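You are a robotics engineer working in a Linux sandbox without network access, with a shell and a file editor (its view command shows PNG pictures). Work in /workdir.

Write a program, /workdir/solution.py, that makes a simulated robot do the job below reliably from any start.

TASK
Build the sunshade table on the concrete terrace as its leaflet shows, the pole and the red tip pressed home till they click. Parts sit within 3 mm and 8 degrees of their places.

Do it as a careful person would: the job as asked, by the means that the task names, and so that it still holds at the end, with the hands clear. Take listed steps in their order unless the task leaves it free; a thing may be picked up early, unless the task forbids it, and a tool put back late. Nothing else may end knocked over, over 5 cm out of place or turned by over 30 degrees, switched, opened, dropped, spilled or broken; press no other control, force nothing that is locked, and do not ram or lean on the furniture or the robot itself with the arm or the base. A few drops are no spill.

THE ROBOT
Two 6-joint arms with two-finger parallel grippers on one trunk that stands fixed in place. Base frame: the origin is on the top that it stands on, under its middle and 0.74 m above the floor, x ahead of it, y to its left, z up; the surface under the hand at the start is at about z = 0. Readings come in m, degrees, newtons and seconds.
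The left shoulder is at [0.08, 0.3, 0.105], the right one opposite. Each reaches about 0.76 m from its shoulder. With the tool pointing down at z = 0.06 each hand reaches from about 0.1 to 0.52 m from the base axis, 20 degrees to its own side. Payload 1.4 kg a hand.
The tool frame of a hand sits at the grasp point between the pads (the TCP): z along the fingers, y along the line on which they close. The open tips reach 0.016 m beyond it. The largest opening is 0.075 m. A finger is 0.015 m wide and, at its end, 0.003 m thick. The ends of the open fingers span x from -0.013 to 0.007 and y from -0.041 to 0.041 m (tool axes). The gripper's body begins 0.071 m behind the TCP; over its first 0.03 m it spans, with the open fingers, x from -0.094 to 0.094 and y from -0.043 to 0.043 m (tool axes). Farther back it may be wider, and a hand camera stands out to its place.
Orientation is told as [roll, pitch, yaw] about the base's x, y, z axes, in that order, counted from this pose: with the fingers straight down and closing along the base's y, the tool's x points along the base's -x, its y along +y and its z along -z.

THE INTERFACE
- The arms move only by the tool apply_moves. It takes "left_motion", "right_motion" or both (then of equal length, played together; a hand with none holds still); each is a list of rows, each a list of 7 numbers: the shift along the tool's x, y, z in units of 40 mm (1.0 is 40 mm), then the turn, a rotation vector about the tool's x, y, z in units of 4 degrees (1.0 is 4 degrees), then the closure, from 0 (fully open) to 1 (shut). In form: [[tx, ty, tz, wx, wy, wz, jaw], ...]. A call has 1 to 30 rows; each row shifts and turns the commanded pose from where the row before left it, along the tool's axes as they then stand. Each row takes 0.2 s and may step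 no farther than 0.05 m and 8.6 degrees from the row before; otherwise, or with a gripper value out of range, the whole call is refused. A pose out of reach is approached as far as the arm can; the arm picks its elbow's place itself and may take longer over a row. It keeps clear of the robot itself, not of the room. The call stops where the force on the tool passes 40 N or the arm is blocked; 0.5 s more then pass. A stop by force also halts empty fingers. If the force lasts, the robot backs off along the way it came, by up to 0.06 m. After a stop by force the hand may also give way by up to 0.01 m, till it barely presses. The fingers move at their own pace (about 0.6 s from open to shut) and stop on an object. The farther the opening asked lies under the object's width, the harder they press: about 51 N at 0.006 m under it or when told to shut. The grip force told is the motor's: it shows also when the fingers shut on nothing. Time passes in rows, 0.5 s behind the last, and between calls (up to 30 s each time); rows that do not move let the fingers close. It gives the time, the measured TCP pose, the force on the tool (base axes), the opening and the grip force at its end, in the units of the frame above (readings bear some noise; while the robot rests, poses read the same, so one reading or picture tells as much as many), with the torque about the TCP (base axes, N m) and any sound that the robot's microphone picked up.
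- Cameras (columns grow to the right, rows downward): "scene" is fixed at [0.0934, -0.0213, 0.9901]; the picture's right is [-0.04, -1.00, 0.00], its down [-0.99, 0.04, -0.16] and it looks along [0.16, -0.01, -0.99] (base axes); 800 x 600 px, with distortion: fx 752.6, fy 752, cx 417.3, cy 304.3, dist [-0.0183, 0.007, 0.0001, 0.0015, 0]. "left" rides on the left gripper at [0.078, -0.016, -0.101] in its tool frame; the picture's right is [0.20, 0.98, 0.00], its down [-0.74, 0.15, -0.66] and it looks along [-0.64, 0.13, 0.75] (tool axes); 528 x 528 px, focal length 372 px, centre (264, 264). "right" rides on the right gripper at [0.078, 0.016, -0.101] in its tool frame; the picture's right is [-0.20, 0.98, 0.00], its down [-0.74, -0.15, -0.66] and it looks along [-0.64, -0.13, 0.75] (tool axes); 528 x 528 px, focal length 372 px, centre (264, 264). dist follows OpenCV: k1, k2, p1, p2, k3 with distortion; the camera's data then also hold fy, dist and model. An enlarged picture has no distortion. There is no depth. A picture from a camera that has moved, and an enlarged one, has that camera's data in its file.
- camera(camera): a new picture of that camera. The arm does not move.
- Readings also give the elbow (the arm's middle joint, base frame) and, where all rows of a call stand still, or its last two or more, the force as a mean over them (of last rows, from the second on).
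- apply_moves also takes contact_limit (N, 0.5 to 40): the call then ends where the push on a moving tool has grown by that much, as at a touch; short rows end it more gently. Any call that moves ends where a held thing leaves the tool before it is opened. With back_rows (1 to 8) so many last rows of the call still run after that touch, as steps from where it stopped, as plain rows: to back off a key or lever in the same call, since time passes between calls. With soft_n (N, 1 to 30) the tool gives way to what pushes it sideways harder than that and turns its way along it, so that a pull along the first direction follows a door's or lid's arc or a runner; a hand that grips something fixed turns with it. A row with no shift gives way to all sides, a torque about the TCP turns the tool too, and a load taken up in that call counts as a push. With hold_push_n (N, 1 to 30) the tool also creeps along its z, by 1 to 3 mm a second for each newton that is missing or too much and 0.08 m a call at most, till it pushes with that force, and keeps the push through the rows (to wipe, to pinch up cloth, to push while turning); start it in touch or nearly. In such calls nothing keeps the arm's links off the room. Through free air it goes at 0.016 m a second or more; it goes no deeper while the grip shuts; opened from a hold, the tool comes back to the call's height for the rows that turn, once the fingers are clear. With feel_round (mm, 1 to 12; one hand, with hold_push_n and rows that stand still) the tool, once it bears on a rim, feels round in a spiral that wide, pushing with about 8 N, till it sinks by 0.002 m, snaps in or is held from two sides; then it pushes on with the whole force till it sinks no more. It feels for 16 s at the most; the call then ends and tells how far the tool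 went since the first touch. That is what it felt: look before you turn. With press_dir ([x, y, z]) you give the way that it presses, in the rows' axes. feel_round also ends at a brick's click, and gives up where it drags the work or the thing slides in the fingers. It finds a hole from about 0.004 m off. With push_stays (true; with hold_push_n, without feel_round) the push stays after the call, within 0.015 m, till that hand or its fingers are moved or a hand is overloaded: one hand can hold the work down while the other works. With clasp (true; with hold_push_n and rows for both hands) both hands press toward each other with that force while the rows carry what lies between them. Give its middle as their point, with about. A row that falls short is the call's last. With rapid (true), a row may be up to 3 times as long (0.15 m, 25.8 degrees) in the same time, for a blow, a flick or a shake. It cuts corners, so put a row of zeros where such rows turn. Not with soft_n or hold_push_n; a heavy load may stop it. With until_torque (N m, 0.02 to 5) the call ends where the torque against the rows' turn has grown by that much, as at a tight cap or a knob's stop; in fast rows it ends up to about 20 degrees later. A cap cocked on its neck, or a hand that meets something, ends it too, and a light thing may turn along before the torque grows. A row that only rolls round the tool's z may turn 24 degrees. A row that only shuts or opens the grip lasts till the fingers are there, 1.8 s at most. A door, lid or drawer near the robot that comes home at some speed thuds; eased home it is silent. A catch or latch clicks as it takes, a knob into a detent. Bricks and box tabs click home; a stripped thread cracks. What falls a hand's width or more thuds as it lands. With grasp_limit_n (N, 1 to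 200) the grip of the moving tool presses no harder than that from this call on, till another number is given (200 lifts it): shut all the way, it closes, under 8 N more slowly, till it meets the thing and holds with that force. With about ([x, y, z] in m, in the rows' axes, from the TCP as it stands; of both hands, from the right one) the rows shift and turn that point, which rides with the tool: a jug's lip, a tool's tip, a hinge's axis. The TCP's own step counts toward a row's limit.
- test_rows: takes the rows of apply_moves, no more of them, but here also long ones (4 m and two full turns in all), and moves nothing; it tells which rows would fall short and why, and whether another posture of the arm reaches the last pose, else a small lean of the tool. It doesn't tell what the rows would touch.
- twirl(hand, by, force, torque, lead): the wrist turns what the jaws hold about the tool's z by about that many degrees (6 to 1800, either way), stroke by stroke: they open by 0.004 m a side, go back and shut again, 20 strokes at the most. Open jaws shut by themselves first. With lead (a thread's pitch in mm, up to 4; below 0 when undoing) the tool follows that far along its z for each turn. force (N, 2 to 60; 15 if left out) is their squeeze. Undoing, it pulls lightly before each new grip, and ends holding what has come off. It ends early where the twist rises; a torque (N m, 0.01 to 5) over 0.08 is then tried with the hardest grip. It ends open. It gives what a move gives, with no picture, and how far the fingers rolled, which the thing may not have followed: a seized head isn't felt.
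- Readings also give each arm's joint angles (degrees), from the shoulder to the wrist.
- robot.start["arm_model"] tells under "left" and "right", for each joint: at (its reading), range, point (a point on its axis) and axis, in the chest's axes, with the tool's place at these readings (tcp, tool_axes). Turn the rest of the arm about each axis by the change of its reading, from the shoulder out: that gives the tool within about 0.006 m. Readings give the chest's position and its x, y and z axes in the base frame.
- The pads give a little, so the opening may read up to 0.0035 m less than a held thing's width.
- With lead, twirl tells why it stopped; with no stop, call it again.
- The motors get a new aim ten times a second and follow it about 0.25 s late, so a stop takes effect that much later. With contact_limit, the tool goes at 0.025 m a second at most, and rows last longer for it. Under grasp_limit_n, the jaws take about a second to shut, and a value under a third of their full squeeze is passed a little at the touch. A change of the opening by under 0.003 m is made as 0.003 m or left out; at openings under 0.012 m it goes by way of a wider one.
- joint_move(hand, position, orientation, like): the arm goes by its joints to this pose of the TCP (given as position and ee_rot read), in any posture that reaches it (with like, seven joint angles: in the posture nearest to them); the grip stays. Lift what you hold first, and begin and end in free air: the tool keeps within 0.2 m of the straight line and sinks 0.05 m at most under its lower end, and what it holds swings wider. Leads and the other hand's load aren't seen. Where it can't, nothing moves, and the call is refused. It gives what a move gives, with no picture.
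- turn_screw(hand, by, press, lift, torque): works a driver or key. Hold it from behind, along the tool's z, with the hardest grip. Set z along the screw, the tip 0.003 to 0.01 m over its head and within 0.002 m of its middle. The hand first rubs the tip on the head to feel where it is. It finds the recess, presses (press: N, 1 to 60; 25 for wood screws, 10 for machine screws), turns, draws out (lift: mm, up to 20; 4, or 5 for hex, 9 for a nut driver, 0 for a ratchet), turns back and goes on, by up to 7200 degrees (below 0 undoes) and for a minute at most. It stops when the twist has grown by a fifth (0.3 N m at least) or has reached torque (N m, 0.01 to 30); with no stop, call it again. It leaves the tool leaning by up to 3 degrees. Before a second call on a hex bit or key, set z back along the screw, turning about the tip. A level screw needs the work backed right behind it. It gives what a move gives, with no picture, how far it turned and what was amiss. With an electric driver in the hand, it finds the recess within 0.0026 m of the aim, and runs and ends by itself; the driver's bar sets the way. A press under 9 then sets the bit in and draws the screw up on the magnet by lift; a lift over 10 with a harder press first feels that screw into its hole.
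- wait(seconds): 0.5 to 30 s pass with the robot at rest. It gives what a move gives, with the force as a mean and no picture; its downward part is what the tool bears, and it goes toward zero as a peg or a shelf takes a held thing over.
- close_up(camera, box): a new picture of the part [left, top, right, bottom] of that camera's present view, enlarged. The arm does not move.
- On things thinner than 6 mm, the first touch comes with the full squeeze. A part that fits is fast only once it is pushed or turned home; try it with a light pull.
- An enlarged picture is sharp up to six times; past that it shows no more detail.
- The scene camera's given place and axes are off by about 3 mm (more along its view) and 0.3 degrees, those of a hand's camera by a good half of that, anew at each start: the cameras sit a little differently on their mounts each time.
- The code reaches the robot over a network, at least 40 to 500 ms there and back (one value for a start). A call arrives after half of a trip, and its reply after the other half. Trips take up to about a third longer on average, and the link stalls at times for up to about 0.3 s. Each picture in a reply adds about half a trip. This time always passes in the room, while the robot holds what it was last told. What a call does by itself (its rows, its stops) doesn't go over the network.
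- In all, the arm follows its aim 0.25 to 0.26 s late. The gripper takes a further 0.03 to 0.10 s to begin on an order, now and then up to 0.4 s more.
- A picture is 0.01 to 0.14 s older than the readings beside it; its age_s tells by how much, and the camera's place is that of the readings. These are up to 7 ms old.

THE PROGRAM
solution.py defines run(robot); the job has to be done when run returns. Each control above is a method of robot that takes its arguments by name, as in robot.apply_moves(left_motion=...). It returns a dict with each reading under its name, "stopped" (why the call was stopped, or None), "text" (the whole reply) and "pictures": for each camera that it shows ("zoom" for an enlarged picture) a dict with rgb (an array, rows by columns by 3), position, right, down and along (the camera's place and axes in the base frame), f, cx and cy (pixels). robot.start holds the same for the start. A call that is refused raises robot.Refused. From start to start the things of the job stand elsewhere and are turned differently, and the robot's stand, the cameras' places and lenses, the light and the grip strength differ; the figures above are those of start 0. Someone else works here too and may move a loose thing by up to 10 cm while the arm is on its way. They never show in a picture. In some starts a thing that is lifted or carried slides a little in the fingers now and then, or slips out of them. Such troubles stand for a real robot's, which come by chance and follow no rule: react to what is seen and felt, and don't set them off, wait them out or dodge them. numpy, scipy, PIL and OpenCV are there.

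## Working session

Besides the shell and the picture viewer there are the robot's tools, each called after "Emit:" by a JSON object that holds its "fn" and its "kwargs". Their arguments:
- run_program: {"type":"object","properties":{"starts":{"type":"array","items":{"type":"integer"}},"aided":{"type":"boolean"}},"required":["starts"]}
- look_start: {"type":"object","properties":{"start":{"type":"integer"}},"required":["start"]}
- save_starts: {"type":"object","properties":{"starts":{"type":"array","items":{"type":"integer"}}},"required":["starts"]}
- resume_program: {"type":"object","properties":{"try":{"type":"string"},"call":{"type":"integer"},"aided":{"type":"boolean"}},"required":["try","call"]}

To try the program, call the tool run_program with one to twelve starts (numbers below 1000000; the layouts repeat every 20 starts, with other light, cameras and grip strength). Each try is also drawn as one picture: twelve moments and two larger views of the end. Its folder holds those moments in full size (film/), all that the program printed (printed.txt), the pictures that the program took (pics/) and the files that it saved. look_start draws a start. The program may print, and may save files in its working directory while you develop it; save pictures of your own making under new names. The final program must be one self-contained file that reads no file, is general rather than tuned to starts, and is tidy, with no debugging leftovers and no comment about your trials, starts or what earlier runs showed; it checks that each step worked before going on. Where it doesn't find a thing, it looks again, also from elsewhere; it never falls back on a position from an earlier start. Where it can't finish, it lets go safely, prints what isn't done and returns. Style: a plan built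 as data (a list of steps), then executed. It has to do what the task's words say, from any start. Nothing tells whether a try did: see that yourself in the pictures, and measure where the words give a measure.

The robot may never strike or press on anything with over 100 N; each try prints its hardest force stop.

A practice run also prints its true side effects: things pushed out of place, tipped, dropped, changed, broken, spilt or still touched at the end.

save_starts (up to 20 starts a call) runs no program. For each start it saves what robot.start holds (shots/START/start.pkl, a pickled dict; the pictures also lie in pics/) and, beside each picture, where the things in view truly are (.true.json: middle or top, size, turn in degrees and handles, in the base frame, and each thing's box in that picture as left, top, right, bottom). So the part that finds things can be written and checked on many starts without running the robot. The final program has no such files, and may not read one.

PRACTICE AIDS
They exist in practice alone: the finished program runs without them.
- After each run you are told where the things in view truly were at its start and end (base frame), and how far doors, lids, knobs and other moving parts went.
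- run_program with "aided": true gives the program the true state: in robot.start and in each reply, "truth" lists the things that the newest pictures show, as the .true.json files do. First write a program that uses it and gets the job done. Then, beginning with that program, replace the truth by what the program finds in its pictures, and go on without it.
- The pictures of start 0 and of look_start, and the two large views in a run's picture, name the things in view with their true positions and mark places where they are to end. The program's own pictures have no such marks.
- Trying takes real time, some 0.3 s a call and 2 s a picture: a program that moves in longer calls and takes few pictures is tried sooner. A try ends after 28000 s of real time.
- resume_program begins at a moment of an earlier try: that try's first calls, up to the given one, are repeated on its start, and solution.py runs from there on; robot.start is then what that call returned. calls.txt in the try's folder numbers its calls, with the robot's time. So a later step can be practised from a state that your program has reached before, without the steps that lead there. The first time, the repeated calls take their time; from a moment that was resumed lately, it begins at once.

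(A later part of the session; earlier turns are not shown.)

```bash
cd /workdir; cat src/30_vision.py src/40_chain.py
```

```text
# ---------------------------------------------------------------- pictures

class View:
    """A picture with its camera's pose in the base frame; white is the camera's colour cast."""

    def __init__(self, picture, frame, white=np.ones(3)):
        self.rgb, self.pose, self.white = np.asarray(picture['rgb']), frame, white
        self.focal, self.centre = picture['f'], np.array([picture['cx'], picture['cy']]) - 0.5
        if picture.get('dist') is not None:
            lens, ideal = (np.array([[self.focal, 0, self.centre[0]], [0, fy, self.centre[1]], [0, 0, 1]])
                           for fy in (picture.get('fy', self.focal), self.focal))
            self.rgb = cv2.undistort(self.rgb, lens, np.array(picture['dist']), None, ideal)
        self.size = np.array(self.rgb.shape[1::-1])
        tone = cv2.GaussianBlur(np.log(self.rgb.astype('f4') + 40), (0, 0), 0.7)
        self.tone = 2 * tone - tone.mean(2, keepdims=True)
        self.maps = {}

    @property
    def eye(self):
        return self.pose[:3, 3]

    def pixels(self, points):
        local = (points - self.eye) @ self.pose[:3, :3]
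        return local[..., :2] / np.maximum(local[..., 2:], MM) * self.focal + self.centre

    def grain(self, points):
        """The pixels, one at least, to the smallest detail that the shapes get right at these points."""
        return max(1.0, 0.3 * MM * self.focal / np.median(norm(points - self.eye)))

    def on_level(self, pixel, z):
        """Where the ray through a pixel meets the level at height z."""
        ray = self.pose[:3, :3] @ np.r_[pixel - self.centre, self.focal]
        return self.eye + ray * (z - self.eye[2]) / min(ray[2], -1e-6)

    def shows(self, points, blockers):
        pixels = self.pixels(points)
        seen = ((pixels > 3) & (pixels < self.size - 4)).all(1)
        for blocker in blockers:
            seen[seen] = ~blocker.hides(self.eye, points[seen])
        return seen

    def outline(self, thing, blockers):
        """The thing's edges in sight: points, their normals in the picture, and their kinds."""
        edges = thing.shape.edges(carry(inverse(thing.pose), self.eye[None])[0])
        points = carry(thing.pose, edges[:, :3])
        along = self.pixels(points + 0.1 * MM * edges[:, 3:6] @ thing.pose[:3, :3].T) - self.pixels(points)
        long_enough = norm(along) > 0.03 * MM * self.focal / norm(points - self.eye)
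        seen = self.shows(points, blockers) & long_enough
        return points[seen], unit(along[seen])[:, ::-1] * [1, -1], edges[seen, 6]

    def coloured(self, thing, blockers):
        """The thing's surface points in sight, by colour."""
        bands = [(name, carry(thing.pose, points)) for name, points in thing.shape.colours]
        return [(name, points[self.shows(points, blockers)]) for name, points in bands]

    def likeness(self, colour):
        """For each pixel, from 0 to 1, how well it goes with a colour of the kit."""
        if colour not in self.maps:
            rgb = cv2.GaussianBlur(self.rgb, (0, 0), 0.8) / (255 * self.white)
            hue, depth, light = cv2.split(cv2.cvtColor(rgb.astype('f4'), cv2.COLOR_RGB2HSV))
            middle, spread, least, most = COLOURS[colour]
            self.maps[colour] = np.clip(np.minimum.reduce([
                (spread - abs(wrap(hue - middle, 360))) / 6, (depth - least) / (0.3 * least + 0.02),
                (most - depth) / 0.08, (light - 0.14) / 0.08]) + 0.5, 0, 1)
        return self.maps[colour]

    def edginess(self, shrink):
        """For eight directions, how near each pixel of a shrunk picture lies to such an edge."""
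        if shrink not in self.maps:
            small = cv2.resize(self.tone, None, fx=1 / shrink, fy=1 / shrink, interpolation=cv2.INTER_AREA)
            gx, gy = cv2.Sobel(small, -1, 1, 0) / 8, cv2.Sobel(small, -1, 0, 1) / 8
            xx, xy, yy = (gx * gx).sum(2), (gx * gy).sum(2), (gy * gy).sum(2)
            layers = []
            for angle in np.arange(8) * np.pi / 8:
                c, s = float(np.cos(angle)), float(np.sin(angle))
                across = np.clip(c * c * xx + 2 * c * s * xy + s * s * yy, 0, xx + yy)
                lead = np.maximum(np.sqrt(across) - 1.5 * np.sqrt(xx + yy - across), 0)
                layers.append(cv2.GaussianBlur(np.tanh(lead / 0.03), (0, 0), 1.0))
            self.maps[shrink] = np.array(layers) - 0.5 * np.mean(layers, 0)
        return self.maps[shrink]

    def match(self, points, normals, thin, reach):
        """Looks across each expected edge: where the picture's edge is, and how clear it is."""
        pixels, offsets = self.pixels(points), np.arange(-reach - 2, reach + 2.01, 0.5)
        line = pixels[:, None] + offsets[:, None] * normals[:, None]
        aside = (normals[:, ::-1] * [-1, 1])[:, None]
        tone = sum(cv2.remap(self.tone, (line + k * aside).astype('f4'), None, cv2.INTER_LINEAR,
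                             borderMode=cv2.BORDER_REPLICATE) for k in (-1.5, 0, 1.5)) / 3
        grey = tone.mean(2)
        before, after = grey[:, :-8] - grey[:, 4:-4], grey[:, 8:] - grey[:, 4:-4]
        groove = np.where(np.minimum(before, after) > 0, 3.5 * (before + after), 0)
        strength = np.where(thin[:, None] > 0, groove, norm(tone[:, 6:-2] - tone[:, 2:-6]))
        a, b, c, offsets = strength[:, :-2], strength[:, 1:-1], strength[:, 2:], offsets[5:-5]
        merit = np.where((b >= a) & (b > c) & (b > 0.04), np.tanh(b / 0.2), 0)
        best = np.arange(len(points)), (merit * np.exp(-1.4 * (offsets / reach) ** 2)).argmax(1)
        between = np.clip((a - c)[best] / np.minimum((a - 2 * b + c)[best], -1e-6), -1, 1) / 4
        return pixels + (offsets[best[1]] + between)[:, None] * normals, merit[best]


def look_up(layers, pixels, *layer):
    """Values of a map at pixels; 0 outside it."""
    x, y = np.moveaxis(np.rint(pixels).astype(int), -1, 0)
    height, width = layers.shape[-2:]
    inside = (x >= 0) & (x < width) & (y >= 0) & (y < height)
    return layers[(*layer, y.clip(0, height - 1), x.clip(0, width - 1))] * inside


def directions(normals):
    """Each edge's direction, one of eight, and a weight by which rare directions count for more."""
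    layer = np.rint(heading(normals) / (np.pi / 8)).astype(int) % 8
    weight = np.bincount(layer)[layer] ** -0.5
    return layer, weight * len(weight) / (weight.sum() + 1e-9)


def lattice(step, spans, axes=np.eye(3)):
    """Shifts in steps, up to the spans either way along three axes (columns)."""
    ticks = [np.arange(-(span // step), span // step + 1) * step for span in spans]
    return np.transpose(combine(*ticks)) @ axes.T, step


def search(views, things, poses, shifts, blockers):
    """Tries a thing at each pose with each shift, any further things with it; gives (score, pose), best first."""
    moves, step = shifts
    riding = [np.eye(4) if thing.pose is None else inverse(things[0].pose) @ thing.pose for thing in things]
    found = []
    for frame in poses:
        trial = [Thing(thing.name, thing.shape, frame @ offset) for thing, offset in zip(things, riding)]
        sums, counts = np.zeros((2, len(moves))), np.full((2, 1), 12.0)
        for view in views:
            shrink = int(np.clip(step * view.focal / norm(trial[0].middle - view.eye) / 1.6, 1, 6))
            for thing in trial:
                points, normals, thin = view.outline(thing, trial + blockers)
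                keep = np.flatnonzero(thin == 0)
                keep = keep[::1 + len(keep) // 120]
                layer, weight = directions(normals[keep])
                pixels = (view.pixels(points[keep] + moves[:, None]) + 0.5) / shrink - 0.5
                sums[0] += look_up(view.edginess(shrink), pixels, layer) @ weight
                counts[0] += len(keep)
                for colour, points in view.coloured(thing, trial + blockers):
                    points = points[::1 + len(points) // 40]
                    sums[1] += 0.5 * look_up(view.likeness(colour), view.pixels(points + moves[:, None])).sum(1)
                    counts[1] += len(points)
        score = (sums / counts).sum(0) - 0.04 * (norm(moves) / (norm(moves).max() + MM)) ** 2
        found.append((score.max(), pose(place=moves[score.argmax()]) @ frame))
    return sorted(found, key=lambda entry: -entry[0])


Play = namedtuple('Play', 'items frame sigma')


def play(items, frame, shift_mm, turn_deg):
    """Lets views or things move together by about so much, along and round a frame's axes."""
    return Play(items, frame.copy(), np.r_[np.ones(3) * shift_mm * MM, np.ones(3) * turn_deg * DEG] + 1e-7)


def fit(views, things, plays, blockers, reaches=(6, 4, 3, 2)):
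    """Moves what has play till the things' edges lie on the pictures'; gives the moves' covariance."""
    starts = [[item.pose for item in p.items] for p in plays]
    stiffness = np.concatenate([p.sigma for p in plays]) ** -2
    x = np.zeros(len(stiffness))
    for reach in reaches:
        pairs = []
        for view in views:
            for thing in things:
                points, normals, thin = view.outline(thing, blockers)
                if len(points):
                    grain = view.grain(points)
                    pairs.append((view, thing, carry(inverse(thing.pose), points), normals / grain,
                                  *view.match(points, normals, thin, round(reach * grain))))
        for _ in range(4):
            normal, pull = np.diag(stiffness), stiffness * x
            for view, thing, local, normals, seen, merit in pairs:
                points = carry(thing.pose, local)
                pixels, depth = view.pixels(points), (points - view.eye) @ view.pose[:3, 2]
                error = ((pixels - seen) * normals).sum(1)
                slope = np.c_[view.focal * normals, ((view.centre - pixels) * normals).sum(1)]
                slope = slope / depth[:, None] @ view.pose[:3, :3].T
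                rows = np.zeros((len(points), len(x)))
                for i, p in enumerate(plays):
                    sign = (thing in p.items) - (view in p.items)
                    if sign:
                        way = sign * slope @ p.frame[:3, :3]
                        rows[:, 6 * i:6 * i + 6] = np.c_[way, np.cross(carry(inverse(p.frame), points), way)]
                weight = merit / (1 + (error / (0.35 * reach)) ** 2) ** 2
                # An outline may look a little swollen or shrunk, which tells nothing about its distance.
                outward = np.sign(((pixels - view.pixels(thing.middle)) * normals).sum(1))
                swell = rows.T @ (weight * outward) / (weight.sum() + 10)
                weighted = (rows - np.outer(outward, swell)).T * weight
                normal += weighted @ rows
                pull += weighted @ error
            x -= np.linalg.solve(normal, pull)
            moved = {}
            for p, first, move in zip(plays, starts, x.reshape(-1, 6)):
                for item, frame in zip(p.items, first):
                    moved[item] = item.pose = p.frame @ twist(move) @ inverse(p.frame) @ moved.get(item, frame)
    return np.linalg.inv(normal)


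def support(views, thing, blockers, slack=0.5 * MM):
    """The shares of a thing's edges and colours that the pictures bear out, and its edges in sight."""
    edges, colours = [np.zeros(0)], [np.zeros(0)]
    for view in views:
        points, normals, thin = view.outline(thing, blockers)
        if len(points):
            allowed = np.maximum(0.8, slack * view.focal / norm(points - view.eye))
            seen, merit = view.match(points, normals, thin, int(np.median(allowed)) + 2)
            edges.append(directions(normals)[1] * np.minimum(2 * merit, 1) * (norm(seen - view.pixels(points)) < allowed))
        colours += [look_up(view.likeness(name), view.pixels(spots)) for name, spots in view.coloured(thing, blockers)]
    edges, colours = np.concatenate(edges), np.concatenate(colours)
    return edges.sum() / max(len(edges), 1), colours.sum() / max(len(colours), 1), len(edges)


# ---------------------------------------------------------------- arms

class Chain:
    """An arm's kinematics.  Joints: azimuth, three pitches, side swing and roll."""

    def __init__(self, start, hand):
        model, used = start['arm_model'][hand], [0, 1, 3, 4, 5, 6]
        chest = pose(np.transpose(start['chest axes']), start['chest position'])
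        point = carry(chest, np.array(model['point'])[used])
        axis = np.array(model['axis'])[used] @ chest[:3, :3].T
        tool = chest @ pose(turn(turn_of(np.transpose(model['tool_axes']))), model['tcp'])
        wrist = point[4] + axis[4] * np.dot(point[5] - point[4], axis[4])
        self.foot = np.r_[point[0, :2], point[1, 2]]
        self.ledge = norm(point[1] - self.foot)
        self.links = norm(np.diff([point[1], point[2], point[3], wrist], axis=0))
        self.reach = (tool[:3, 3] - wrist) @ tool[:3, :3] * [1, 0, 1]
        self.home = self.joints(tool)
        sense = np.sign((self.jacobian(self.home)[3:].T * axis).sum(1))
        travel = (np.array(model['range']) - np.array(model['at'])[:, None])[used] * DEG
        self.low, self.high = np.sort(self.home[:, None] + sense[:, None] * travel).T
        self.low[[2, 5]], self.high[5] = (12 * DEG, -112 * DEG), 112 * DEG

    def frames(self, q):
        """Frames at the shoulder, elbow, forearm's end, wrist and TCP, each with z along its link."""
        plane = about(2, q[..., 0])
        place, out = self.foot + plane[..., 0] * self.ledge, []
        for i, length in enumerate(self.links):
            axes = plane @ about(1, q[..., 1:i + 2].sum(-1))
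            out.append(pose(axes, place))
            place = place + axes[..., 2] * length
        axes = axes @ about(0, q[..., 4])
        out.append(pose(axes, place))
        axes = axes @ about(2, q[..., 5])
        return out + [pose(axes, place + axes @ self.reach)]

    def tool(self, q):
        return self.frames(q)[-1]

    def joints(self, tool):
        """The joint angles for tool poses; the elbow is straight where they lie too far."""
        wrist = tool[..., :3, 3] - tool[..., :3, :3] @ self.reach - self.foot
        azimuth = heading(wrist)
        axes = about(2, -azimuth) @ tool[..., :3, :3]
        side = -np.arcsin(np.clip(axes[..., 1, 2], -1, 1))
        pitch = np.arctan2(axes[..., 0, 2], axes[..., 2, 2]) % (2 * np.pi)
        roll = np.arctan2(axes[..., 1, 0], axes[..., 1, 1])
        a, b, c = self.links
        out = norm(wrist[..., :2]) - self.ledge - c * np.sin(pitch)
        up = wrist[..., 2] - c * np.cos(pitch)
        elbow = np.arccos(np.clip((out ** 2 + up ** 2 - a * a - b * b) / (2 * a * b), -1, 1))
        lean = np.arctan2(out, up) - np.arctan2(b * np.sin(elbow), a + b * np.cos(elbow))
        return np.stack([azimuth, lean, elbow, pitch - lean - elbow, side, roll], -1)

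    def jacobian(self, q):
        shoulder, elbow, forearm, wrist, tool = self.frames(q)
        axes = np.array([EZ] + [shoulder[:3, 1]] * 3 + [wrist[:3, 0], wrist[:3, 2]])
        points = np.array([self.foot] + [f[:3, 3] for f in (shoulder, elbow, forearm, wrist, wrist)])
        return np.vstack([np.cross(axes, tool[:3, 3] - points).T, axes.T])

    def slack(self, q):
        """How far the joint that is nearest to an end of its range lies from it."""
        return np.minimum(q - self.low, self.high - q).min(-1)

    def outreach(self, q):
        """How far the wrist lies before the arm's own axis; near that axis the arm swings about."""
        return self.ledge + np.sin(np.cumsum(q[..., 1:4], -1)) @ self.links

    def usable(self, q, care=1):
        """Whether postures keep off the joints' ends, full stretch and the arm's own axis."""
        spare = np.minimum.reduce([self.slack(q), q[..., 1] + 52 * DEG, 77 * DEG - abs(q[..., 4])])
        return (spare > care * 7 * DEG) & (self.outreach(q) > 0.085 + care * 0.015)
```

```bash
cd /workdir; cat src/42_arm.py src/50_room.py
```

```text
def ball_row(a, b, radius, spacing):
    """Balls from a to b, all in mm."""
    n = int(np.ceil(norm(np.subtract(b, a)) / spacing)) + 1
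    return np.c_[np.linspace(a, b, n), np.full(n, radius)] * MM


JAW = 75 * MM
PADS = shift(z=9 * MM)
FINGER = np.vstack([ball_row((back + r, r, z), (front - r, r, z), r, 1.5 * r + 3) for z, back, front, r in (
    (14, -8, 7, 2), (9, -12, 7, 2.6), (2, -18, 7, 3.4), (-6, -25, 7.5, 4.2), (-16, -34, 8, 5.2),
    (-28, -47, 9, 7), (-41, -68, 9, 9.5), (-57, -96, 10, 13))])
PALM = np.vstack([ball_row((-81, y, -71), (-3, y, -71), 14, 20) for y in (-29, 0, 29)] + [
    ball_row((-45, 0, -105), (-45, 0, -180), 32, 25), ball_row((-72, 0, -100), (-72, 0, -100), 24, 1),
    ball_row((-10, 0, -125), (66, 0, -116), 10, 13)])
LINKS = (ball_row((0, 0, 70), (0, 0, 264), 40, 45),
         np.vstack([ball_row((-5, 0, -5), (-45, 0, 5), 52, 50), ball_row((-58, 0, 25), (0, 0, 252), 38, 40)]),
         np.vstack([ball_row((0, 0, 30), (0, 0, 30), 38, 1), ball_row((-35, 0, 74), (-62, 0, 74), 36, 30)]))
# The fingers, and their ends most of all, may come closer to the work than the rest of an arm.
NIMBLE = np.r_[np.ones(sum(map(len, LINKS)) + len(PALM) + 1), np.tile(np.where(FINGER[:, 2] > 0, 6, 2.5), 2)]
STIFFNESS = np.array([80, 80, 80, 10, 10, 10])
BACKLASH = 0.14 * DEG
TOUCH = 2.0
# Expected size of an arm's errors: base pose, joint zeros, camera mount, backlash.
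DOUBT = np.r_[np.array([15, 8, 8]) * MM, np.full(3, 1 * DEG), np.array([0.6, 0.5, 0.5, 4, 3, 3]) * DEG,
              np.full(3, 2 * MM), np.full(3, 0.2 * DEG), 0.4]


class Arm:
    """One arm: turns readings into true poses, and true poses into rows."""

    def __init__(self, robot, hand):
        self.robot, self.hand, self.chain = robot, hand, Chain(robot.start, hand)
        self.aim = self.reading = tool_reading(robot.start, hand)
        self.bracket = inverse(self.reading) @ camera_reading(robot.start['pictures'][hand])
        self.q = self.chain.joints(self.reading)
        self.column = ball_row((0, 0, -60), (0, 0, 5), 58, 70) + np.r_[self.chain.foot, 0]
        self.lag, self.closure, self.width, self.wrench = 0.0, 0.0, JAW, np.zeros(6)
        self.held, self.in_hand, self.clicked = None, None, False
        self.white, self.sightings, self.drift, self.stops = np.ones(3), [], np.eye(4), []
        self.believe(np.zeros(len(DOUBT)))

    def believe(self, errors):
        self.errors, self.base = errors, twist(errors[:6])
        self.offsets, self.mount = errors[6:12], self.bracket @ twist(errors[12:18])

    def calibrate(self, camera, pivot, covariance):
        """Adds a camera pose measured round a pivot, and fits the arm's errors to all such."""
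        noise = np.diag(np.r_[np.full(3, 0.4 * MM), np.full(3, 0.08 * DEG)] ** 2)
        weight = np.linalg.cholesky(np.linalg.inv(covariance + noise)).T
        self.sightings.append((self.q, self.lag, camera, pivot, weight))
        q, lag, camera, pivot, weight = map(np.array, zip(*self.sightings))

        def misfit(x):
            self.believe(x * DOUBT)
            off = inverse(pivot) @ self.tool_at(q, lag) @ self.mount @ inverse(camera) @ pivot
            return np.r_[(weight @ np.c_[off[:, :3, 3], turn_of(off[:, :3, :3])][..., None]).ravel(), x]

        self.drift = np.eye(4)
        self.believe(DOUBT * least_squares(misfit, self.errors / DOUBT, loss='soft_l1', f_scale=2, max_nfev=12).x)

    def frames(self, q, lag=0.0):
        q = q + self.offsets + np.multiply.outer(lag * (1 + self.errors[18]), np.eye(6)[0])
        return [self.drift @ self.base @ frame for frame in self.chain.frames(q)]

    def tool_at(self, q, lag=0.0):
        return self.frames(q, lag)[-1]

    @property
    def tool(self):
        return self.tool_at(self.q, self.lag)

    def solve(self, tool):
        return self.chain.joints(inverse(self.drift @ self.base) @ tool) - self.offsets

    def balls(self, q, width, load=np.zeros((0, 3))):
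        """Centres and radii of balls round the arm, and round a load's points in the tool's frame."""
        frames, finger = self.frames(q), FINGER + [0, width / 2, 0, 0]
        camera = np.r_[self.mount[:3, 3] - 13 * MM * self.mount[:3, 2], 20 * MM]
        hand = np.vstack([PALM, camera, finger, finger * [1, -1, 1, 1], np.c_[load, np.zeros(len(load))]])
        groups = [*zip(frames, LINKS), (frames[-1], hand)]
        return (np.concatenate([carry(frame, balls[:, :3]) for frame, balls in groups], -2),
                np.concatenate([balls[:, 3] for _, balls in groups]))

    def load(self):
        return carry(self.in_hand, self.held.shape.skin) if self.held else np.zeros((0, 3))

    def body(self, q=None):
        centres, radii = self.balls(self.q if q is None else q, self.width)
        return Balls(np.vstack([np.c_[centres, radii], self.column]))

    def note(self, reading):
        q = self.chain.joints(reading)
        self.lag = np.clip(self.lag + self.q[0] - q[0], -BACKLASH, BACKLASH)
        self.reading, self.q = reading, q
        if self.held:
            self.held.pose = self.tool @ self.in_hand

    def hold(self, thing):
        self.held, self.in_hand = thing, inverse(self.tool) @ thing.pose

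    def look(self, point=None, span=None):
        """A picture from the hand's camera once it is still, enlarged round a point if one is given."""
        for _ in range(3):
            before, whole = self.reading, View(self.robot.start['pictures'][self.hand], self.tool @ self.mount)
            picture = photograph(self.robot, self.hand, whole, point, span)
            self.note(camera_reading(picture) @ inverse(self.bracket))
            if norm((self.reading - before)[:3, 3]) < 0.8 * MM and abs(self.reading - before).max() < 0.5 * DEG:
                break
        return View(picture, self.tool @ self.mount, self.white)

    def trust(self, view):
        """Takes a fitted view of its own camera as the truth about where the hand is just now."""
        self.drift = view.pose @ inverse(self.tool @ self.mount) @ self.drift

    def send(self, aims, **options):
        """Plays rows that lead the commanded pose through the aims, which are in the readings' terms."""
        for first in range(0, len(aims), 30):
            path = np.array([self.aim, *aims[first:first + 30]])
            steps = inverse(path[:-1]) @ path[1:]
            rows = np.c_[steps[:, :3, 3] / 0.04, turn_of(steps[:, :3, :3]) / (4 * DEG), np.full(len(steps), self.closure)]
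            try:
                reply = self.robot.apply_moves(**{self.hand + '_motion': rows.tolist()}, **options)
            except self.robot.Refused as refusal:
                raise Trouble('the %s arm refused a move: %s' % (self.hand, refusal))
            self.aim, self.width = path[-1], reply[self.hand + '_grip_width']
            self.wrench = np.r_[reply[self.hand + '_wrist_force'], reply[self.hand + '_ft_torque']]
            self.clicked |= any(sound in reply['text'].lower() for sound in ('click', 'snap'))
            self.note(tool_reading(reply, self.hand))
            heard(reply)  #D
            if reply['stopped'] or 'out of reach' in reply['text']:
                self.aim = self.reading
                self.stops.append(self.q)
                raise Trouble('the %s arm was stopped: %s' % (self.hand, reply['stopped'] or 'out of reach'))

    def straight(self, aim, pace=20 * MM):
        """Aims that take the commanded pose straight to the last of them."""
        move, swing = aim[:3, 3] - self.aim[:3, 3], turn_of(self.aim[:3, :3].T @ aim[:3, :3])
        n = 1 + int(max(norm(move) / pace, norm(swing) / (5 * DEG)))
        share = np.arange(1, n + 1)[:, None] / n
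        return pose(self.aim[:3, :3] @ turn(share * swing), self.aim[:3, 3] + share * move)

    def nudge(self, move, swing=np.zeros(3), point=np.zeros(3), pace=10 * MM):
        """Shifts the commanded pose and turns it about a point of the tool's frame."""
        pivot = pose(place=carry(self.aim, point[None])[0])
        self.send(self.straight(pivot @ twist(np.r_[move, swing]) @ inverse(pivot) @ self.aim, pace))

    def miss(self, goal, point):
        """What a point of the tool's frame lacks of where a goal pose has it, and the turn that the tool lacks."""
        return carry(goal - self.tool, point[None])[0], turn_of(goal[:3, :3] @ self.tool[:3, :3].T)

    def settle(self, goal, point=np.zeros(3), across=1.5 * MM, askew=1 * DEG):
        """Goes to a pose through free air, and works off what the soft joints leave of the move."""
        for count in range(7):
            move, swing = self.miss(goal, point)
            if norm(move[:2]) < across and abs(move[2]) < 3 * MM and norm(swing) < askew:
                break
            gain = 0.75 if count else 1
            self.nudge(gain * move, gain * swing * (norm(swing) > 0.7 * askew), point)

    def glide(self, goal, point=np.zeros(3), across=1 * MM, step=6 * MM, snug=False):
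        """Goes up or down to a pose in steps, each only while a point of the tool keeps to the plumb line.

        Gives the height that is left: more than a millimetre or so if something is in the way.
        With snug, the held part is in a close fit, and is wriggled where it sticks.
        """
        way = np.sign(self.miss(goal, point)[0][2])
        least, unanswered, waited, pushes = np.inf, 0.0, 0, [5, 3.5, 2.5] * snug
        for _ in range(200):
            move, swing = self.miss(goal, point)
            left = way * move[2]
            trace('glide', move / MM, swing / DEG, self.wrench[:3])  #D
            if left < least - 0.7 * MM:
                least, unanswered = left, 0.0
            if left < 1 * MM:
                break
            if unanswered > 22 * MM or unanswered > 5 * MM and -way * self.wrench[2] > 4 + way:
                self.relax(way * TOUCH)
                if left < 3 * MM or not pushes:
                    break
                self.wriggle(point, way * pushes.pop())
                move, unanswered = self.miss(goal, point)[0], 0.0
                log('  wriggled from %.1f to' % (left / MM), move / MM)  #D
                if way * move[2] < left - 1.5 * MM:
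                    goal, pushes = shift(*-move[:2]) @ goal, [5, 3.5, 2.5]
                continue
            waited = 0 if norm(move[:2]) < across * (1 + 0.15 * waited) else waited + 1
            advance = 0 if waited else np.clip(left, 1.5 * MM, step)
            unanswered += advance
            self.nudge(np.r_[0.75 * move[:2], way * advance], 0.3 * swing * (norm(swing) > 0.7 * DEG), point)
        return left

    def straining(self, aim, wrenches):
        """Aims, from a given one, at which the soft joints give the tool so much more force and torque."""
        return self.chain.tool(self.chain.joints(aim) + wrenches @ self.chain.jacobian(self.q) / STIFFNESS)

    def pushing(self, aim, forces, point):
        return self.straining(aim, np.concatenate([forces, np.cross(self.reading[:3, :3] @ point, forces)], -1))

    def relax(self, push=0.0):
        """Takes the strain out of the joints, but for a push up or down, so that the hand stays put when it comes free."""
        for _ in range(3):
            self.send([self.aim] * 4)
            trace('relax', self.wrench[:3], self.wrench[3:] * 10, self.tool[:3, 3] / MM)  #D
            excess = self.wrench + push * np.eye(6)[2]
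            self.send(self.straight(self.straining(self.aim, 0.9 * excess)))
            if norm(excess[:3]) < 5:
                break

    def wriggle(self, point, push):
        """Pushes a point of the tool up or down with a force that leans every way in turn."""
        beat = np.arange(1, 23)
        lean = 0.65 * abs(push) * np.clip(np.minimum(beat - 1, 22 - beat) / 3, 0, 1)
        more = (push - np.sign(push) * TOUCH) * np.minimum(beat / 3, 1)
        self.send(self.pushing(self.aim, np.c_[lean * np.cos(beat * np.pi / 4), lean * np.sin(beat * np.pi / 4), more], point))
        self.relax(np.sign(push) * TOUCH)

    def press(self, point, most):
        """Presses a point of the tool straight down, harder and harder till something clicks; tells whether it did."""
        slack, start = self.straining(self.aim, self.wrench * [0.5, 0.5, 1, 0.5, 0.5, 0.5]), self.tool[2, 3]
        for force in np.arange(6, most + 1, 3):
            self.send(self.straight(self.pushing(slack, -force * EZ, point), 4 * MM))
            trace('press', force, self.tool[:3, 3] / MM, self.wrench[:3])  #D
            if self.clicked or self.tool[2, 3] < start - 18 * MM:
                break
        self.relax()
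        return self.clicked

    def follow(self, route):
        """Goes through free air by a list of joint angles."""
        qs = np.vstack([np.linspace(a, b, 2 + int(abs(b - a).max() / (0.3 * DEG)))[1:]
                        for a, b in zip(route, route[1:])])
        tools = self.chain.tool(qs)
        steps = inverse(tools[:-1]) @ tools[1:]
        effort = np.maximum(norm(steps[:, :3, 3]) / (28 * MM), norm(turn_of(steps[:, :3, :3])) / (5.5 * DEG))
        effort = np.r_[0, np.cumsum(effort)]
        inner = np.linspace(0, effort[-1], 3 + int(effort[-1]))[1:-1]
        marks = np.r_[inner[0] / 2, inner, (inner[-1] + effort[-1]) / 2]
        self.drift = np.eye(4)
        aims = tools[np.searchsorted(effort, marks)]
        self.send([*self.straight(aims[0]), *aims[1:], tools[-1]])

    def open(self, width):
        self.held, self.closure = None, np.clip(1 - width / JAW, 0, 1)
        self.send([self.aim])

    def shut(self, force):
        self.closure, self.clicked = 1.0, False
        self.send([self.aim], grasp_limit_n=force)


def photograph(robot, camera, whole, point, span):
    """A camera's picture; with a point, the part of its whole view that spans so much round it."""
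    if point is not None:
        half = max(whole.size[0] / 12, 0.5 * span * whole.focal / norm(point - whole.eye))
        half = np.minimum(half * whole.size / whole.size[1], whole.size / 2)
        middle = np.clip(whole.pixels(point), half, whole.size - half)
        box = [int(v) for v in np.r_[middle - half, middle + half]]
        return robot.close_up(camera=camera, box=box)['pictures']['zoom']
    return robot.camera(camera=camera)['pictures'][camera]


# ---------------------------------------------------------------- planning

LEVER = np.array([0.4, 0.4, 0.35, 0.28, 0.2, 0.1])
SIGHT = unit(np.array([0, -0.38, 1]))


class Room:
    """What the arms have to keep clear of, and ways through it."""

    def __init__(self, arms):
        self.arms, self.fixed, self.parts, self.bounds = arms, [], [], []
        self.random = np.random.default_rng(0)

    def things(self):
        return self.fixed + [part for part in self.parts if part.pose is not None]

    def blockers(self):
        return self.things() + [arm.body() for arm in self.arms]

    def other(self, arm):
        return self.arms[1 - self.arms.index(arm)]

    def gap(self, arm, q, width=None, load=None, skip=(), close=(), partner=None):
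        """The arm's clearance at each of the joint angles q: from things, itself and the other arm.

        close are things that the fingers may all but touch.
        partner is a list of joint angles that the other arm may have; left out, it stays as it is.
        """
        centres, radii = arm.balls(q, arm.width if width is None else width, arm.load() if load is None else load)
        low, high = centres.min((0, 1)), centres.max((0, 1))
        reach = ((low + high)[None, None] / 2, norm(high - low) / 2 + 80 * MM)
        nimble = np.r_[NIMBLE, np.ones(len(radii) - len(NIMBLE))]
        gaps = [thing.gap(centres, radii, nimble if thing in close else 1) for thing in self.things() + self.bounds
                if thing is not arm.held and thing not in skip and thing.gap(*reach)[0] < 10 * MM]
        coarse = np.flatnonzero((radii > 12 * MM) | (np.arange(len(radii)) % 6 == 0))
        centres, radii = centres[:, coarse], radii[coarse]
        other = self.other(arm)
        for angles in [other.q] if partner is None else partner:
            body = other.body(angles)
            keep = (body.radii > 12 * MM) | (np.arange(len(body.radii)) % 6 == 0)
            gaps.append(apart(centres, radii, body.centres[keep], body.radii[keep]) - 15 * MM)
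        upper, hand = len(LINKS[0]), sum(map(len, LINKS))
        for near in (centres[:, :upper], radii[:upper] + 6 * MM), (arm.column[:, :3], arm.column[:, 3] + 30 * MM):
            gaps.append(3 * apart(centres[:, hand:], radii[hand:], *near))
        return np.min([*gaps, arm.chain.outreach(q) - 45 * MM], 0)

    def route(self, arm, goal, margin):
        """A list of joint angles that leads the arm to the goal, by two trees that grow together."""
        ends = np.array([arm.q, goal])
        spare = self.gap(arm, ends) - 3 * MM

        def free(a, b):
            q = np.linspace(a, b, 2 + int(norm((b - a) * LEVER) / (10 * MM)))
            need = np.minimum(margin, (spare + 0.15 * norm((q[:, None] - ends) * LEVER)).min(1))
            return q, np.logical_and.accumulate(self.gap(arm, q) >= need)

        def grow(tree, target):
            near = min(tree, key=lambda way: norm((way[-1] - target) * LEVER))
            q, clear = free(near[-1], target)
            if clear.sum() > 2 or clear.all():
                tree.append(near + [target if clear.all() else q[clear][-2]])
            return clear.all()

        trees = [[ends[0]]], [[ends[1]]]
        low, high = arm.chain.low + 8 * DEG, arm.chain.high - 8 * DEG
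        joined = grow(trees[0], goal)
        for count in range(500):
            if joined:
                break
            spread = min(0.05 + 0.004 * count, 0.3) / LEVER
            target = ends[0] + self.random.random() * (goal - ends[0]) + self.random.normal(0, spread)
            grow(trees[count % 2], np.clip(target, low, high))
            joined = grow(trees[1 - count % 2], trees[count % 2][-1][-1])
        if not joined:
            raise Trouble('no free way for the %s arm' % arm.hand)
        way = trees[0][-1] + trees[1][-1][-2::-1]
        for _ in range(25 if len(way) > 2 else 0):
            i, j = np.sort(self.random.choice(len(way) - 1, 2, replace=False))
            a, b = (way[k] + self.random.random() * (way[k + 1] - way[k]) for k in (i, j))
            if free(a, b)[1].all():
                way = way[:i + 1] + [a, b] + way[j + 1:]
        return way

    def travel(self, arm, goal, margin=18 * MM):
        if abs(goal - arm.q).max() > 1.5 * DEG:
            arm.follow(self.route(arm, goal, margin))

    def outlooks(self, arm, point, distances, margin, partner=None):
        """Free joint angles from which the hand's camera sees a point past the fingers, and its poses."""
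        yaw, pitch, side, roll = self.random.uniform((-90, 85, -55, -110), (90, 205, 55, 110), (30000, 4)).T * DEG
        axes = about(2, heading(point - arm.chain.foot) + yaw) @ about(1, pitch) @ about(0, side) @ about(2, roll)
        axes = axes @ arm.mount[:3, :3]
        cameras = pose(axes, point - self.random.uniform(*distances, (len(axes), 1)) * (axes @ SIGHT))
        q = arm.solve(cameras @ inverse(arm.mount))
        keep = np.flatnonzero(arm.chain.usable(q) & (cameras[:, 2, 3] > point[2] + 10 * MM))
        if len(keep):
            cells = np.rint(4 * unit(cameras[keep, :3, 3] - point) + 4).astype(int) @ [81, 9, 1]
            keep = keep[np.argsort(np.bincount(cells)[cells] * self.random.random(len(keep)))[:700]]
            keep = keep[self.gap(arm, q[keep], partner=partner) > margin]
        return q[keep], cameras[keep]


def apart(centres, radii, others, other_radii):
    """The least clearance of each set of balls from other balls."""
    squares = ((centres ** 2).sum(-1)[..., None] + (others ** 2).sum(-1)[..., None, :]
               - 2 * centres @ np.swapaxes(others, -1, -2))
    return (np.sqrt(np.maximum(squares, 0)) - radii[:, None] - other_radii).min((-2, -1))
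```

```bash
cd /workdir; cat src/60_setup.py src/65_find.py
```

```text
# ---------------------------------------------------------------- getting ready

class Bench:
    """The robot at its work place: finds the site, and calibrates cameras and arms on the terrace."""

    def __init__(self, robot):
        self.robot = robot
        self.arms = [Arm(robot, hand) for hand in HANDS]
        self.room = Room(self.arms)
        self.terrace, self.board = Thing('terrace', TERRACE), Thing('board', BOARD)
        self.leaflet = Thing('leaflet', LEAFLET_ROOM)
        picture = robot.start['pictures']['scene']
        self.scene = View(picture, camera_reading(picture))
        self.rests = {}
        self.room.parts = [Part(step.kind) for step in PLAN]

    def look(self, point=None, span=None):
        """A picture from the scene camera, enlarged round a point if one is given."""
        view = View(photograph(self.robot, 'scene', self.scene, point, span), self.scene.pose, self.scene.white)
        if point is None:
            self.scene = view
        return view

    def find_site(self):
        """Finds board, terrace and leaflet in the last scene picture; tells whether it shows them."""
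        view, pair = self.scene, [self.terrace, self.board]
        bodies = [arm.body() for arm in self.arms]
        rough = search([view], pair, shift(0.3) @ spin(np.arange(-75, 76, 3) * DEG),
                       lattice(6 * MM, (0.18, 0.24, 0)), [])[0][1]
        self.terrace.pose = self.board.pose = search([view], pair, rough @ spin(np.arange(-2, 3) * DEG),
                                                     lattice(1.5 * MM, (8 * MM, 8 * MM, 0)), bodies)[0][1]
        fit([view], pair, [play(pair, self.board.pose, (10, 10, 0), (0, 0, 3)), play([view], view.pose, 4, 0.3)],
            pair + bodies)
        site = self.board.pose
        leaning = site @ shift(0.175) @ spin(np.arange(-8, 9) * DEG) @ pose(about(1, -LEAFLET_SLOPE))
        self.leaflet.pose = search([view], [Thing('leaflet', LEAFLET)], leaning,
                                   lattice(3 * MM, (0.04, 0.16, 0), site[:3, :3]), bodies)[0][1]
        self.room.fixed = [self.terrace, self.board, self.leaflet, Thing('table', TABLE, np.eye(4)),
                           Thing('stand', STAND, site), Thing('poolside', POOLSIDE, site),
                           Thing('other leaflet', OTHER_LEAFLET, site)]
        self.room.fixed += [Thing('peg', PEG, site @ shift(*np.array(at) * MM)) for at in PEGS]
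        self.room.bounds = [Thing('boom', BOOM, np.eye(4)), Thing('wall', WALL, site)]
        self.room.bounds += [Thing('foot', ARM_FOOT, pose(place=arm.chain.foot * [1, 0.9, 0])) for arm in self.arms]
        return support([view], self.board, pair + bodies)[0] > 0.5

    def choose_rests(self):
        """Three postures for each arm: each hides little of the table, least of all what those before hide."""
        spots = np.transpose(combine(np.arange(0.12, 0.6, 0.03), np.arange(-0.42, 0.43, 0.03), 0.02))
        spots = np.vstack([spots, *(carry(self.held_by_board(k), k.shape.skin[::25]) for k in (POLE, TABLE_TOP))])
        spots = spots[self.scene.shows(spots, [])]
        for arm in self.arms:
            side = np.sign(arm.chain.foot[1])
            q = np.transpose(combine(side * np.arange(0, 141, 10), (-42, -20, 5, 30), (55, 80, 105, 125), (30, 80), 0, 0)) * DEG
            q = q[arm.chain.usable(q) & (self.room.gap(arm, q, partner=[]) > 35 * MM)]
            wrists = arm.frames(q)[3][:, :3, 3]
            bother = 1.5 * abs(side * q[:, 0] - 40 * DEG) + 4 * norm(wrists - arm.chain.foot - 0.2 * EZ)
            hidden = np.array([arm.body(angles).hides(self.scene.eye, spots) for angles in q])
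            weight, self.rests[arm] = np.exp(-norm(spots - self.terrace.middle) / 0.3), []
            for _ in range(3):
                best = np.argmin(hidden @ weight + bother)
                self.rests[arm].append(q[best])
                weight = weight * np.where(hidden[best], 8, 0.8)

    def rest(self, *arms, choice=0, margin=18 * MM):
        for arm in arms or self.arms:
            self.room.travel(arm, self.rests[arm][choice], margin)

    def whiten(self, view):
        """The colour cast of a view's camera, from the board."""
        spots = np.transpose(combine(np.arange(-100, 121, 20) * MM, np.arange(-290, 291, 20) * MM, 6 * MM))
        spots = carry(self.board.pose, spots)
        x, y = view.pixels(spots[view.shows(spots, self.room.blockers())]).astype(int).T
        return view.rgb[y, x] / BOARD_COLOUR

    def calibrate(self, arm):
        """Looks at the terrace from many sides and fits the arm's errors to what it sees; tells whether it could."""
        pair, tried, casts = [self.terrace, self.board], [], []
        before, arm.sightings = self.terrace.pose, []
        for count in range(16):
            known = len(arm.sightings)
            margin = (22 if known > 1 else 45) * MM
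            q, cameras = self.room.outlooks(arm, self.terrace.middle, (0.2, 0.4) if known > 1 else (0.27, 0.33), margin)
            steep = unit(cameras[:, :3, 3] - self.terrace.middle)[:, 2]
            q, steep = q[steep > 0.5], steep[steep > 0.5]
            if not len(q):
                continue
            if known:
                merit = norm((q[:, None] - np.array(tried)) * [1.5, 1, 1, 1, 1, 0.7]).min(1)
            else:
                merit = steep - norm(q[:, 4:]) + self.room.random.normal(0, 0.1 * count, len(q))
            tried.append(q[merit.argmax()])
            self.room.travel(arm, tried[-1], margin)
            view, blockers = arm.look(), self.room.blockers()
            span = (40, 20, 15)[known] * MM if known < 3 else 10 * MM
            swings = self.terrace.pose @ spin(np.arange(-6, 7, 2) * DEG * (1 if known < 2 else 0.3))
            found = search([view], pair, swings, lattice(span / 14, (span, span, span / 5), view.pose[:3, :3]), blockers)
            view.pose = self.terrace.pose @ inverse(found[0][1]) @ view.pose
            fit([view], [self.terrace], [play([view], self.terrace.pose, 10, 3)], blockers, (6, 4, 3))
            covariance = fit([view], pair, [play([view], self.terrace.pose, 10, 3)], blockers, (5, 3, 2, 2))
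            edges, _, seen = support([view], self.terrace, blockers)
            off = inverse(self.terrace.pose) @ arm.tool @ arm.mount @ inverse(view.pose) @ self.terrace.pose  #D
            log('cal', arm.hand, arm.q / DEG, 'edges %.2f %d' % (edges, seen), 'pred', off[:3, 3] / MM, turn_of(off[:3, :3]) / DEG)  #D
            if edges > 0.65 and seen > 150:
                arm.calibrate(view.pose, self.terrace.pose, covariance)
                casts.append(self.whiten(view))
            else:  #D
                snap('cal', [view], pair, blockers)  #D
            if len(arm.sightings) == 9:
                break
        self.rest(arm)
        self.follow_terrace()
        if len(arm.sightings) < 5 or norm((self.terrace.pose - before)[:2, 3]) > 2 * MM:
            return False
        arm.white = np.median(np.vstack(casts), 0)
        log('errors', arm.errors[:3] / MM, arm.errors[3:12] / DEG, arm.errors[12:15] / MM, arm.errors[15:18] / DEG, arm.errors[18], arm.white)  #D
        return True

    def prepare(self):
        for arm in self.arms:
            arm.send(arm.straight(shift(z=65 * MM) @ arm.aim @ pose(about(1, -15 * DEG))))
        for _ in range(2):
            self.look()
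            if self.find_site():
                break
        unknown = [Thing('clutter', CLUTTER, np.eye(4)), Thing('pole', POLE.shape, self.held_by_board(POLE))]
        self.room.bounds += unknown
        self.choose_rests()
        self.rest(margin=40 * MM)
        self.look()
        if not self.find_site():
            raise Trouble('the terrace is not to be seen')
        self.scene.white = np.median(self.whiten(self.scene), 0)
        snap('site', [self.scene], [self.terrace, self.board, Thing('l', LEAFLET, self.leaflet.pose)], self.room.blockers())  #D
        unknown[1].pose = self.held_by_board(POLE)
        self.room.bounds += unknown
        for choice in range(3):
            self.rest(choice=choice, margin=40 * MM)
            if self.follow_terrace():
                break
        self.board.pose = self.terrace.pose
        self.rest(margin=40 * MM)
        for arm in self.arms:
            if not any(self.calibrate(arm) for _ in range(3)):
                raise Trouble('the %s camera does not make out the terrace' % arm.hand)
        del self.room.bounds[-2:]

    def held_by_board(self, kind):
        return self.board.pose @ shift(*np.array(kind.holder) * MM)

    def built(self):
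        return [part for part in self.room.parts if part.seat is not None]

    def ground(self, point):
        """The height of the surface under a point."""
        for slab in self.terrace, self.board:
            x, y, _ = carry(inverse(slab.pose), point[None])[0]
            if slab.shape.low[0] < x < slab.shape.high[0] and slab.shape.low[1] < y < slab.shape.high[1]:
                return slab.shape.high[2]
        return 0.0

    def follow_terrace(self):
        """Finds the terrace anew, with all that is built on it: where it was, or round there in the whole picture."""
        terrace, before = self.terrace, self.terrace.pose
        blockers = [b for b in self.room.blockers() if b is not terrace]
        if self.scene.shows(carry(before, terrace.shape.fixed_edges[:, :3]), blockers).mean() < 0.3:
            return False
        for wide in False, True:
            if wide:
                terrace.pose = search([self.look()], [terrace], before @ spin(np.arange(-40, 41, 2) * DEG),
                                      lattice(3 * MM, (0.12, 0.12, 0)), blockers)[0][1]
            view = self.look(terrace.middle, 0.19)
            terrace.pose = search([view], [terrace], terrace.pose @ spin(np.arange(-3, 4) * DEG),
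                                  lattice(1 * MM, (8 * MM, 8 * MM, 0)), blockers)[0][1]
            fit([view], [terrace], [play([terrace], terrace.pose, (3, 3, 0), (0, 0, 2))], blockers)
            edges, _, seen = support([view], terrace, blockers)
            log('terrace', (inverse(before) @ terrace.pose)[:3, 3] / MM, '%.1f deg %.2f %d' % (heading((inverse(before) @ terrace.pose)[:, 0]) / DEG, edges, seen))  #D
            if edges > 0.5 and seen > 60:
                for part in self.built():
                    part.pose = terrace.pose @ part.seat
                return True
            snap('terrace', [view], [terrace], blockers)  #D
        terrace.pose = before
        return False


# ---------------------------------------------------------------- finding the parts

class Finder:
    """Keeps the parts' poses up to date."""

    def __init__(self, bench):
        self.bench, self.room, self.ransacked = bench, bench.room, False

    def others(self, part):
        return [thing for thing in self.room.blockers() if thing is not part]

    def loose(self):
        """The parts that lie about, the largest first."""
        parts = [part for part in self.room.parts if part.seat is None and all(a.held is not part for a in self.room.arms)]
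        return sorted(parts, key=lambda part: -part.shape.radius)

    def borne_out(self, views, part, least, colour=0.25):
        """The share of a part's edges that show; 0 if it is too small, or if little more and little colour show."""
        edges, colours, seen = support(views, part, self.room.blockers())
        log('  support', part.name, '%.2f %.2f %d' % (edges, colours, seen))  #D
        return edges * (seen > 15 and edges > least and edges + colours > least + colour)

    def blots(self, view, part):
        """The pixels round which a view has most of a part's colour, leaving out what is known."""
        likeness = view.likeness(part.shape.colours[-1][0]).copy()
        known = [t for t in self.room.things() if t is not part and t.name not in SURFACES]
        for thing in known:
            corners = view.pixels(carry(thing.pose, thing.shape.skin)).clip(-9999, 9999).astype('i4')
            cv2.fillConvexPoly(likeness, cv2.convexHull(corners), 0)
        ray = view.eye - view.on_level(view.centre, 0)
        size = part.shape.radius * view.focal / norm(ray) * np.sqrt(unit(ray)[2])
        heat, blots = cv2.GaussianBlur(likeness, (0, 0), 0.6 * size), []
        for _ in range(40):
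            _, peak, _, pixel = cv2.minMaxLoc(heat)
            if peak < 0.15 or len(blots) == 4:
                break
            cv2.circle(heat, pixel, int(2 * size), 0, -1)
            point = view.on_level(np.array(pixel), 15 * MM)[None]
            if CLUTTER.distance(point)[0] < 0.15 and view.shows(point, [arm.body() for arm in self.room.arms])[0]:
                blots.append(np.array(pixel))
        return blots

    def poses_at(self, view, part, pixel):
        """A part's poses at rest that have the middle of its colour at a pixel."""
        frames = part.resting()
        centres = carry(frames, part.shape.colours[-1][1]).mean(1)
        levels = [z + self.bench.ground(view.on_level(pixel, z + 3 * MM)) for z in centres[:, 2]]
        return pose(place=np.array([view.on_level(pixel, z) for z in levels]) - centres) @ frames

    def guesses(self, view, part):
        """The likeliest poses of a part that lies about in a whole view."""
        blockers, found = self.others(part), []
        if part.kind.holder:
            wide = lattice(3 * MM, (0.24, 0.42, 0))
            for level in 0, BOARD.high[2]:
                found += search([view], [part], shift(0.33, 0, level) @ part.resting(), wide, blockers)[:2]
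        else:
            reach = 6 * MM + 0.3 * part.shape.radius
            for pixel in self.blots(view, part):
                near = lattice(reach / 6, (reach, reach, 0))
                found += search([view], [part], self.poses_at(view, part, pixel), near, blockers)[:1]
        return [frame for _, frame in sorted(found, key=lambda entry: -entry[0])[:3]]

    def refine(self, view, part, frames, reach):
        """Fits a part that lies about to a close view, starting from the best of some poses."""
        blockers = self.others(part)
        part.pose = search([view], [part], frames, lattice(1 * MM, (reach, reach, 0)), blockers)[0][1]
        if part.kind.period > 10:
            part.pose = search([view], [part], part.rockings(), lattice(0.6 * MM, (3 * MM,) * 3), blockers)[0][1]
        fit([view], [part], part.leeway((3, 3, 1), 2), self.room.blockers())

    def examine(self, camera, part, guess, on_holder=False):
        """Takes an enlarged picture round a guess and fits the part to it; gives the fit's merit, 0 if it is not there."""
        part.pose = guess
        view = camera.look(part.middle, part.size + 40 * MM)
        if on_holder:
            self.refine(view, part, [guess], 2 * MM)
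        else:
            pixel = view.pixels(carry(guess, part.shape.colours[-1][1]).mean(0))
            self.refine(view, part, self.poses_at(view, part, pixel), 10 * MM)
        snap('find ' + part.name, [view], [part], self.room.blockers(), (part.middle, 0.5 * part.size + 0.015))  #D
        in_sight = view.shows(carry(part.pose, part.shape.skin), self.others(part)).mean()
        return self.borne_out([view], part, 0.7 if part.kind.holder else 0.5, 0.55) * in_sight * (in_sight > 0.4)

    def seek(self, camera, view, part):
        """Looks for a part on its holder, if it has one, and then all over a whole view."""
        if part.kind.holder:
            home = self.bench.held_by_board(part.kind)
            if view.shows(carry(home, part.shape.skin), self.others(part)).mean() < 0.4:
                return
            if self.examine(camera, part, home, on_holder=True):
                return
        part.pose, found = None, [(0, None)]
        for guess in self.guesses(view, part):
            found.append((self.examine(camera, part, guess), part.pose))
            if found[-1][0] > 0.68:
                break
        part.pose = max(found, key=lambda entry: entry[0])[1]

    def sweep(self, camera):
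        """Looks with one camera for the parts that are missing, and drops those that have gone."""
        view = camera.look()
        if camera is self.bench:
            self.bench.follow_terrace()
            for part in self.loose():
                if part.pose is not None:
                    edges, colours, seen = support([view], part, self.room.blockers())
                    if seen > 30 and (colours < 0.3 or edges + colours < 0.8):
                        log('gone', part.name, '%.2f %.2f %d' % (edges, colours, seen))  #D
                        part.pose = None
        for part in self.loose():
            if part.pose is None:
                self.seek(camera, view, part)
                compare(self.bench, part)  #D

    def survey(self, kind):
        """Brings all poses up to date, looking again from elsewhere for what is missing; gives the parts of a kind."""
        bench = self.bench

        def found():
            return [part for part in self.loose() if part.kind is kind and part.pose is not None]

        def content():
            return all(part.pose is not None for part in self.loose()) or self.ransacked and found()

        for choice in range(3):
            bench.rest(choice=choice)
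            self.sweep(bench)
            if content():
                return found()
        for y, x in zip(*combine((0.3, -0.3, 0.1, -0.1, 0.48, -0.48), (0.22, 0.45))):
            arm, spot = bench.arms[int(y < 0)], np.array([x, y, 0])
            bench.rest(self.room.other(arm))
            q, cameras = self.room.outlooks(arm, spot, (0.28, 0.4), 30 * MM)
            if len(q):
                self.room.travel(arm, q[unit(cameras[:, :3, 3] - spot)[:, 2].argmax()])
                self.sweep(arm)
            if content():
                break
        self.ransacked = True
        bench.rest()
        if not found():
            raise Trouble('the %s is nowhere to be seen' % kind.name)
        return found()
```

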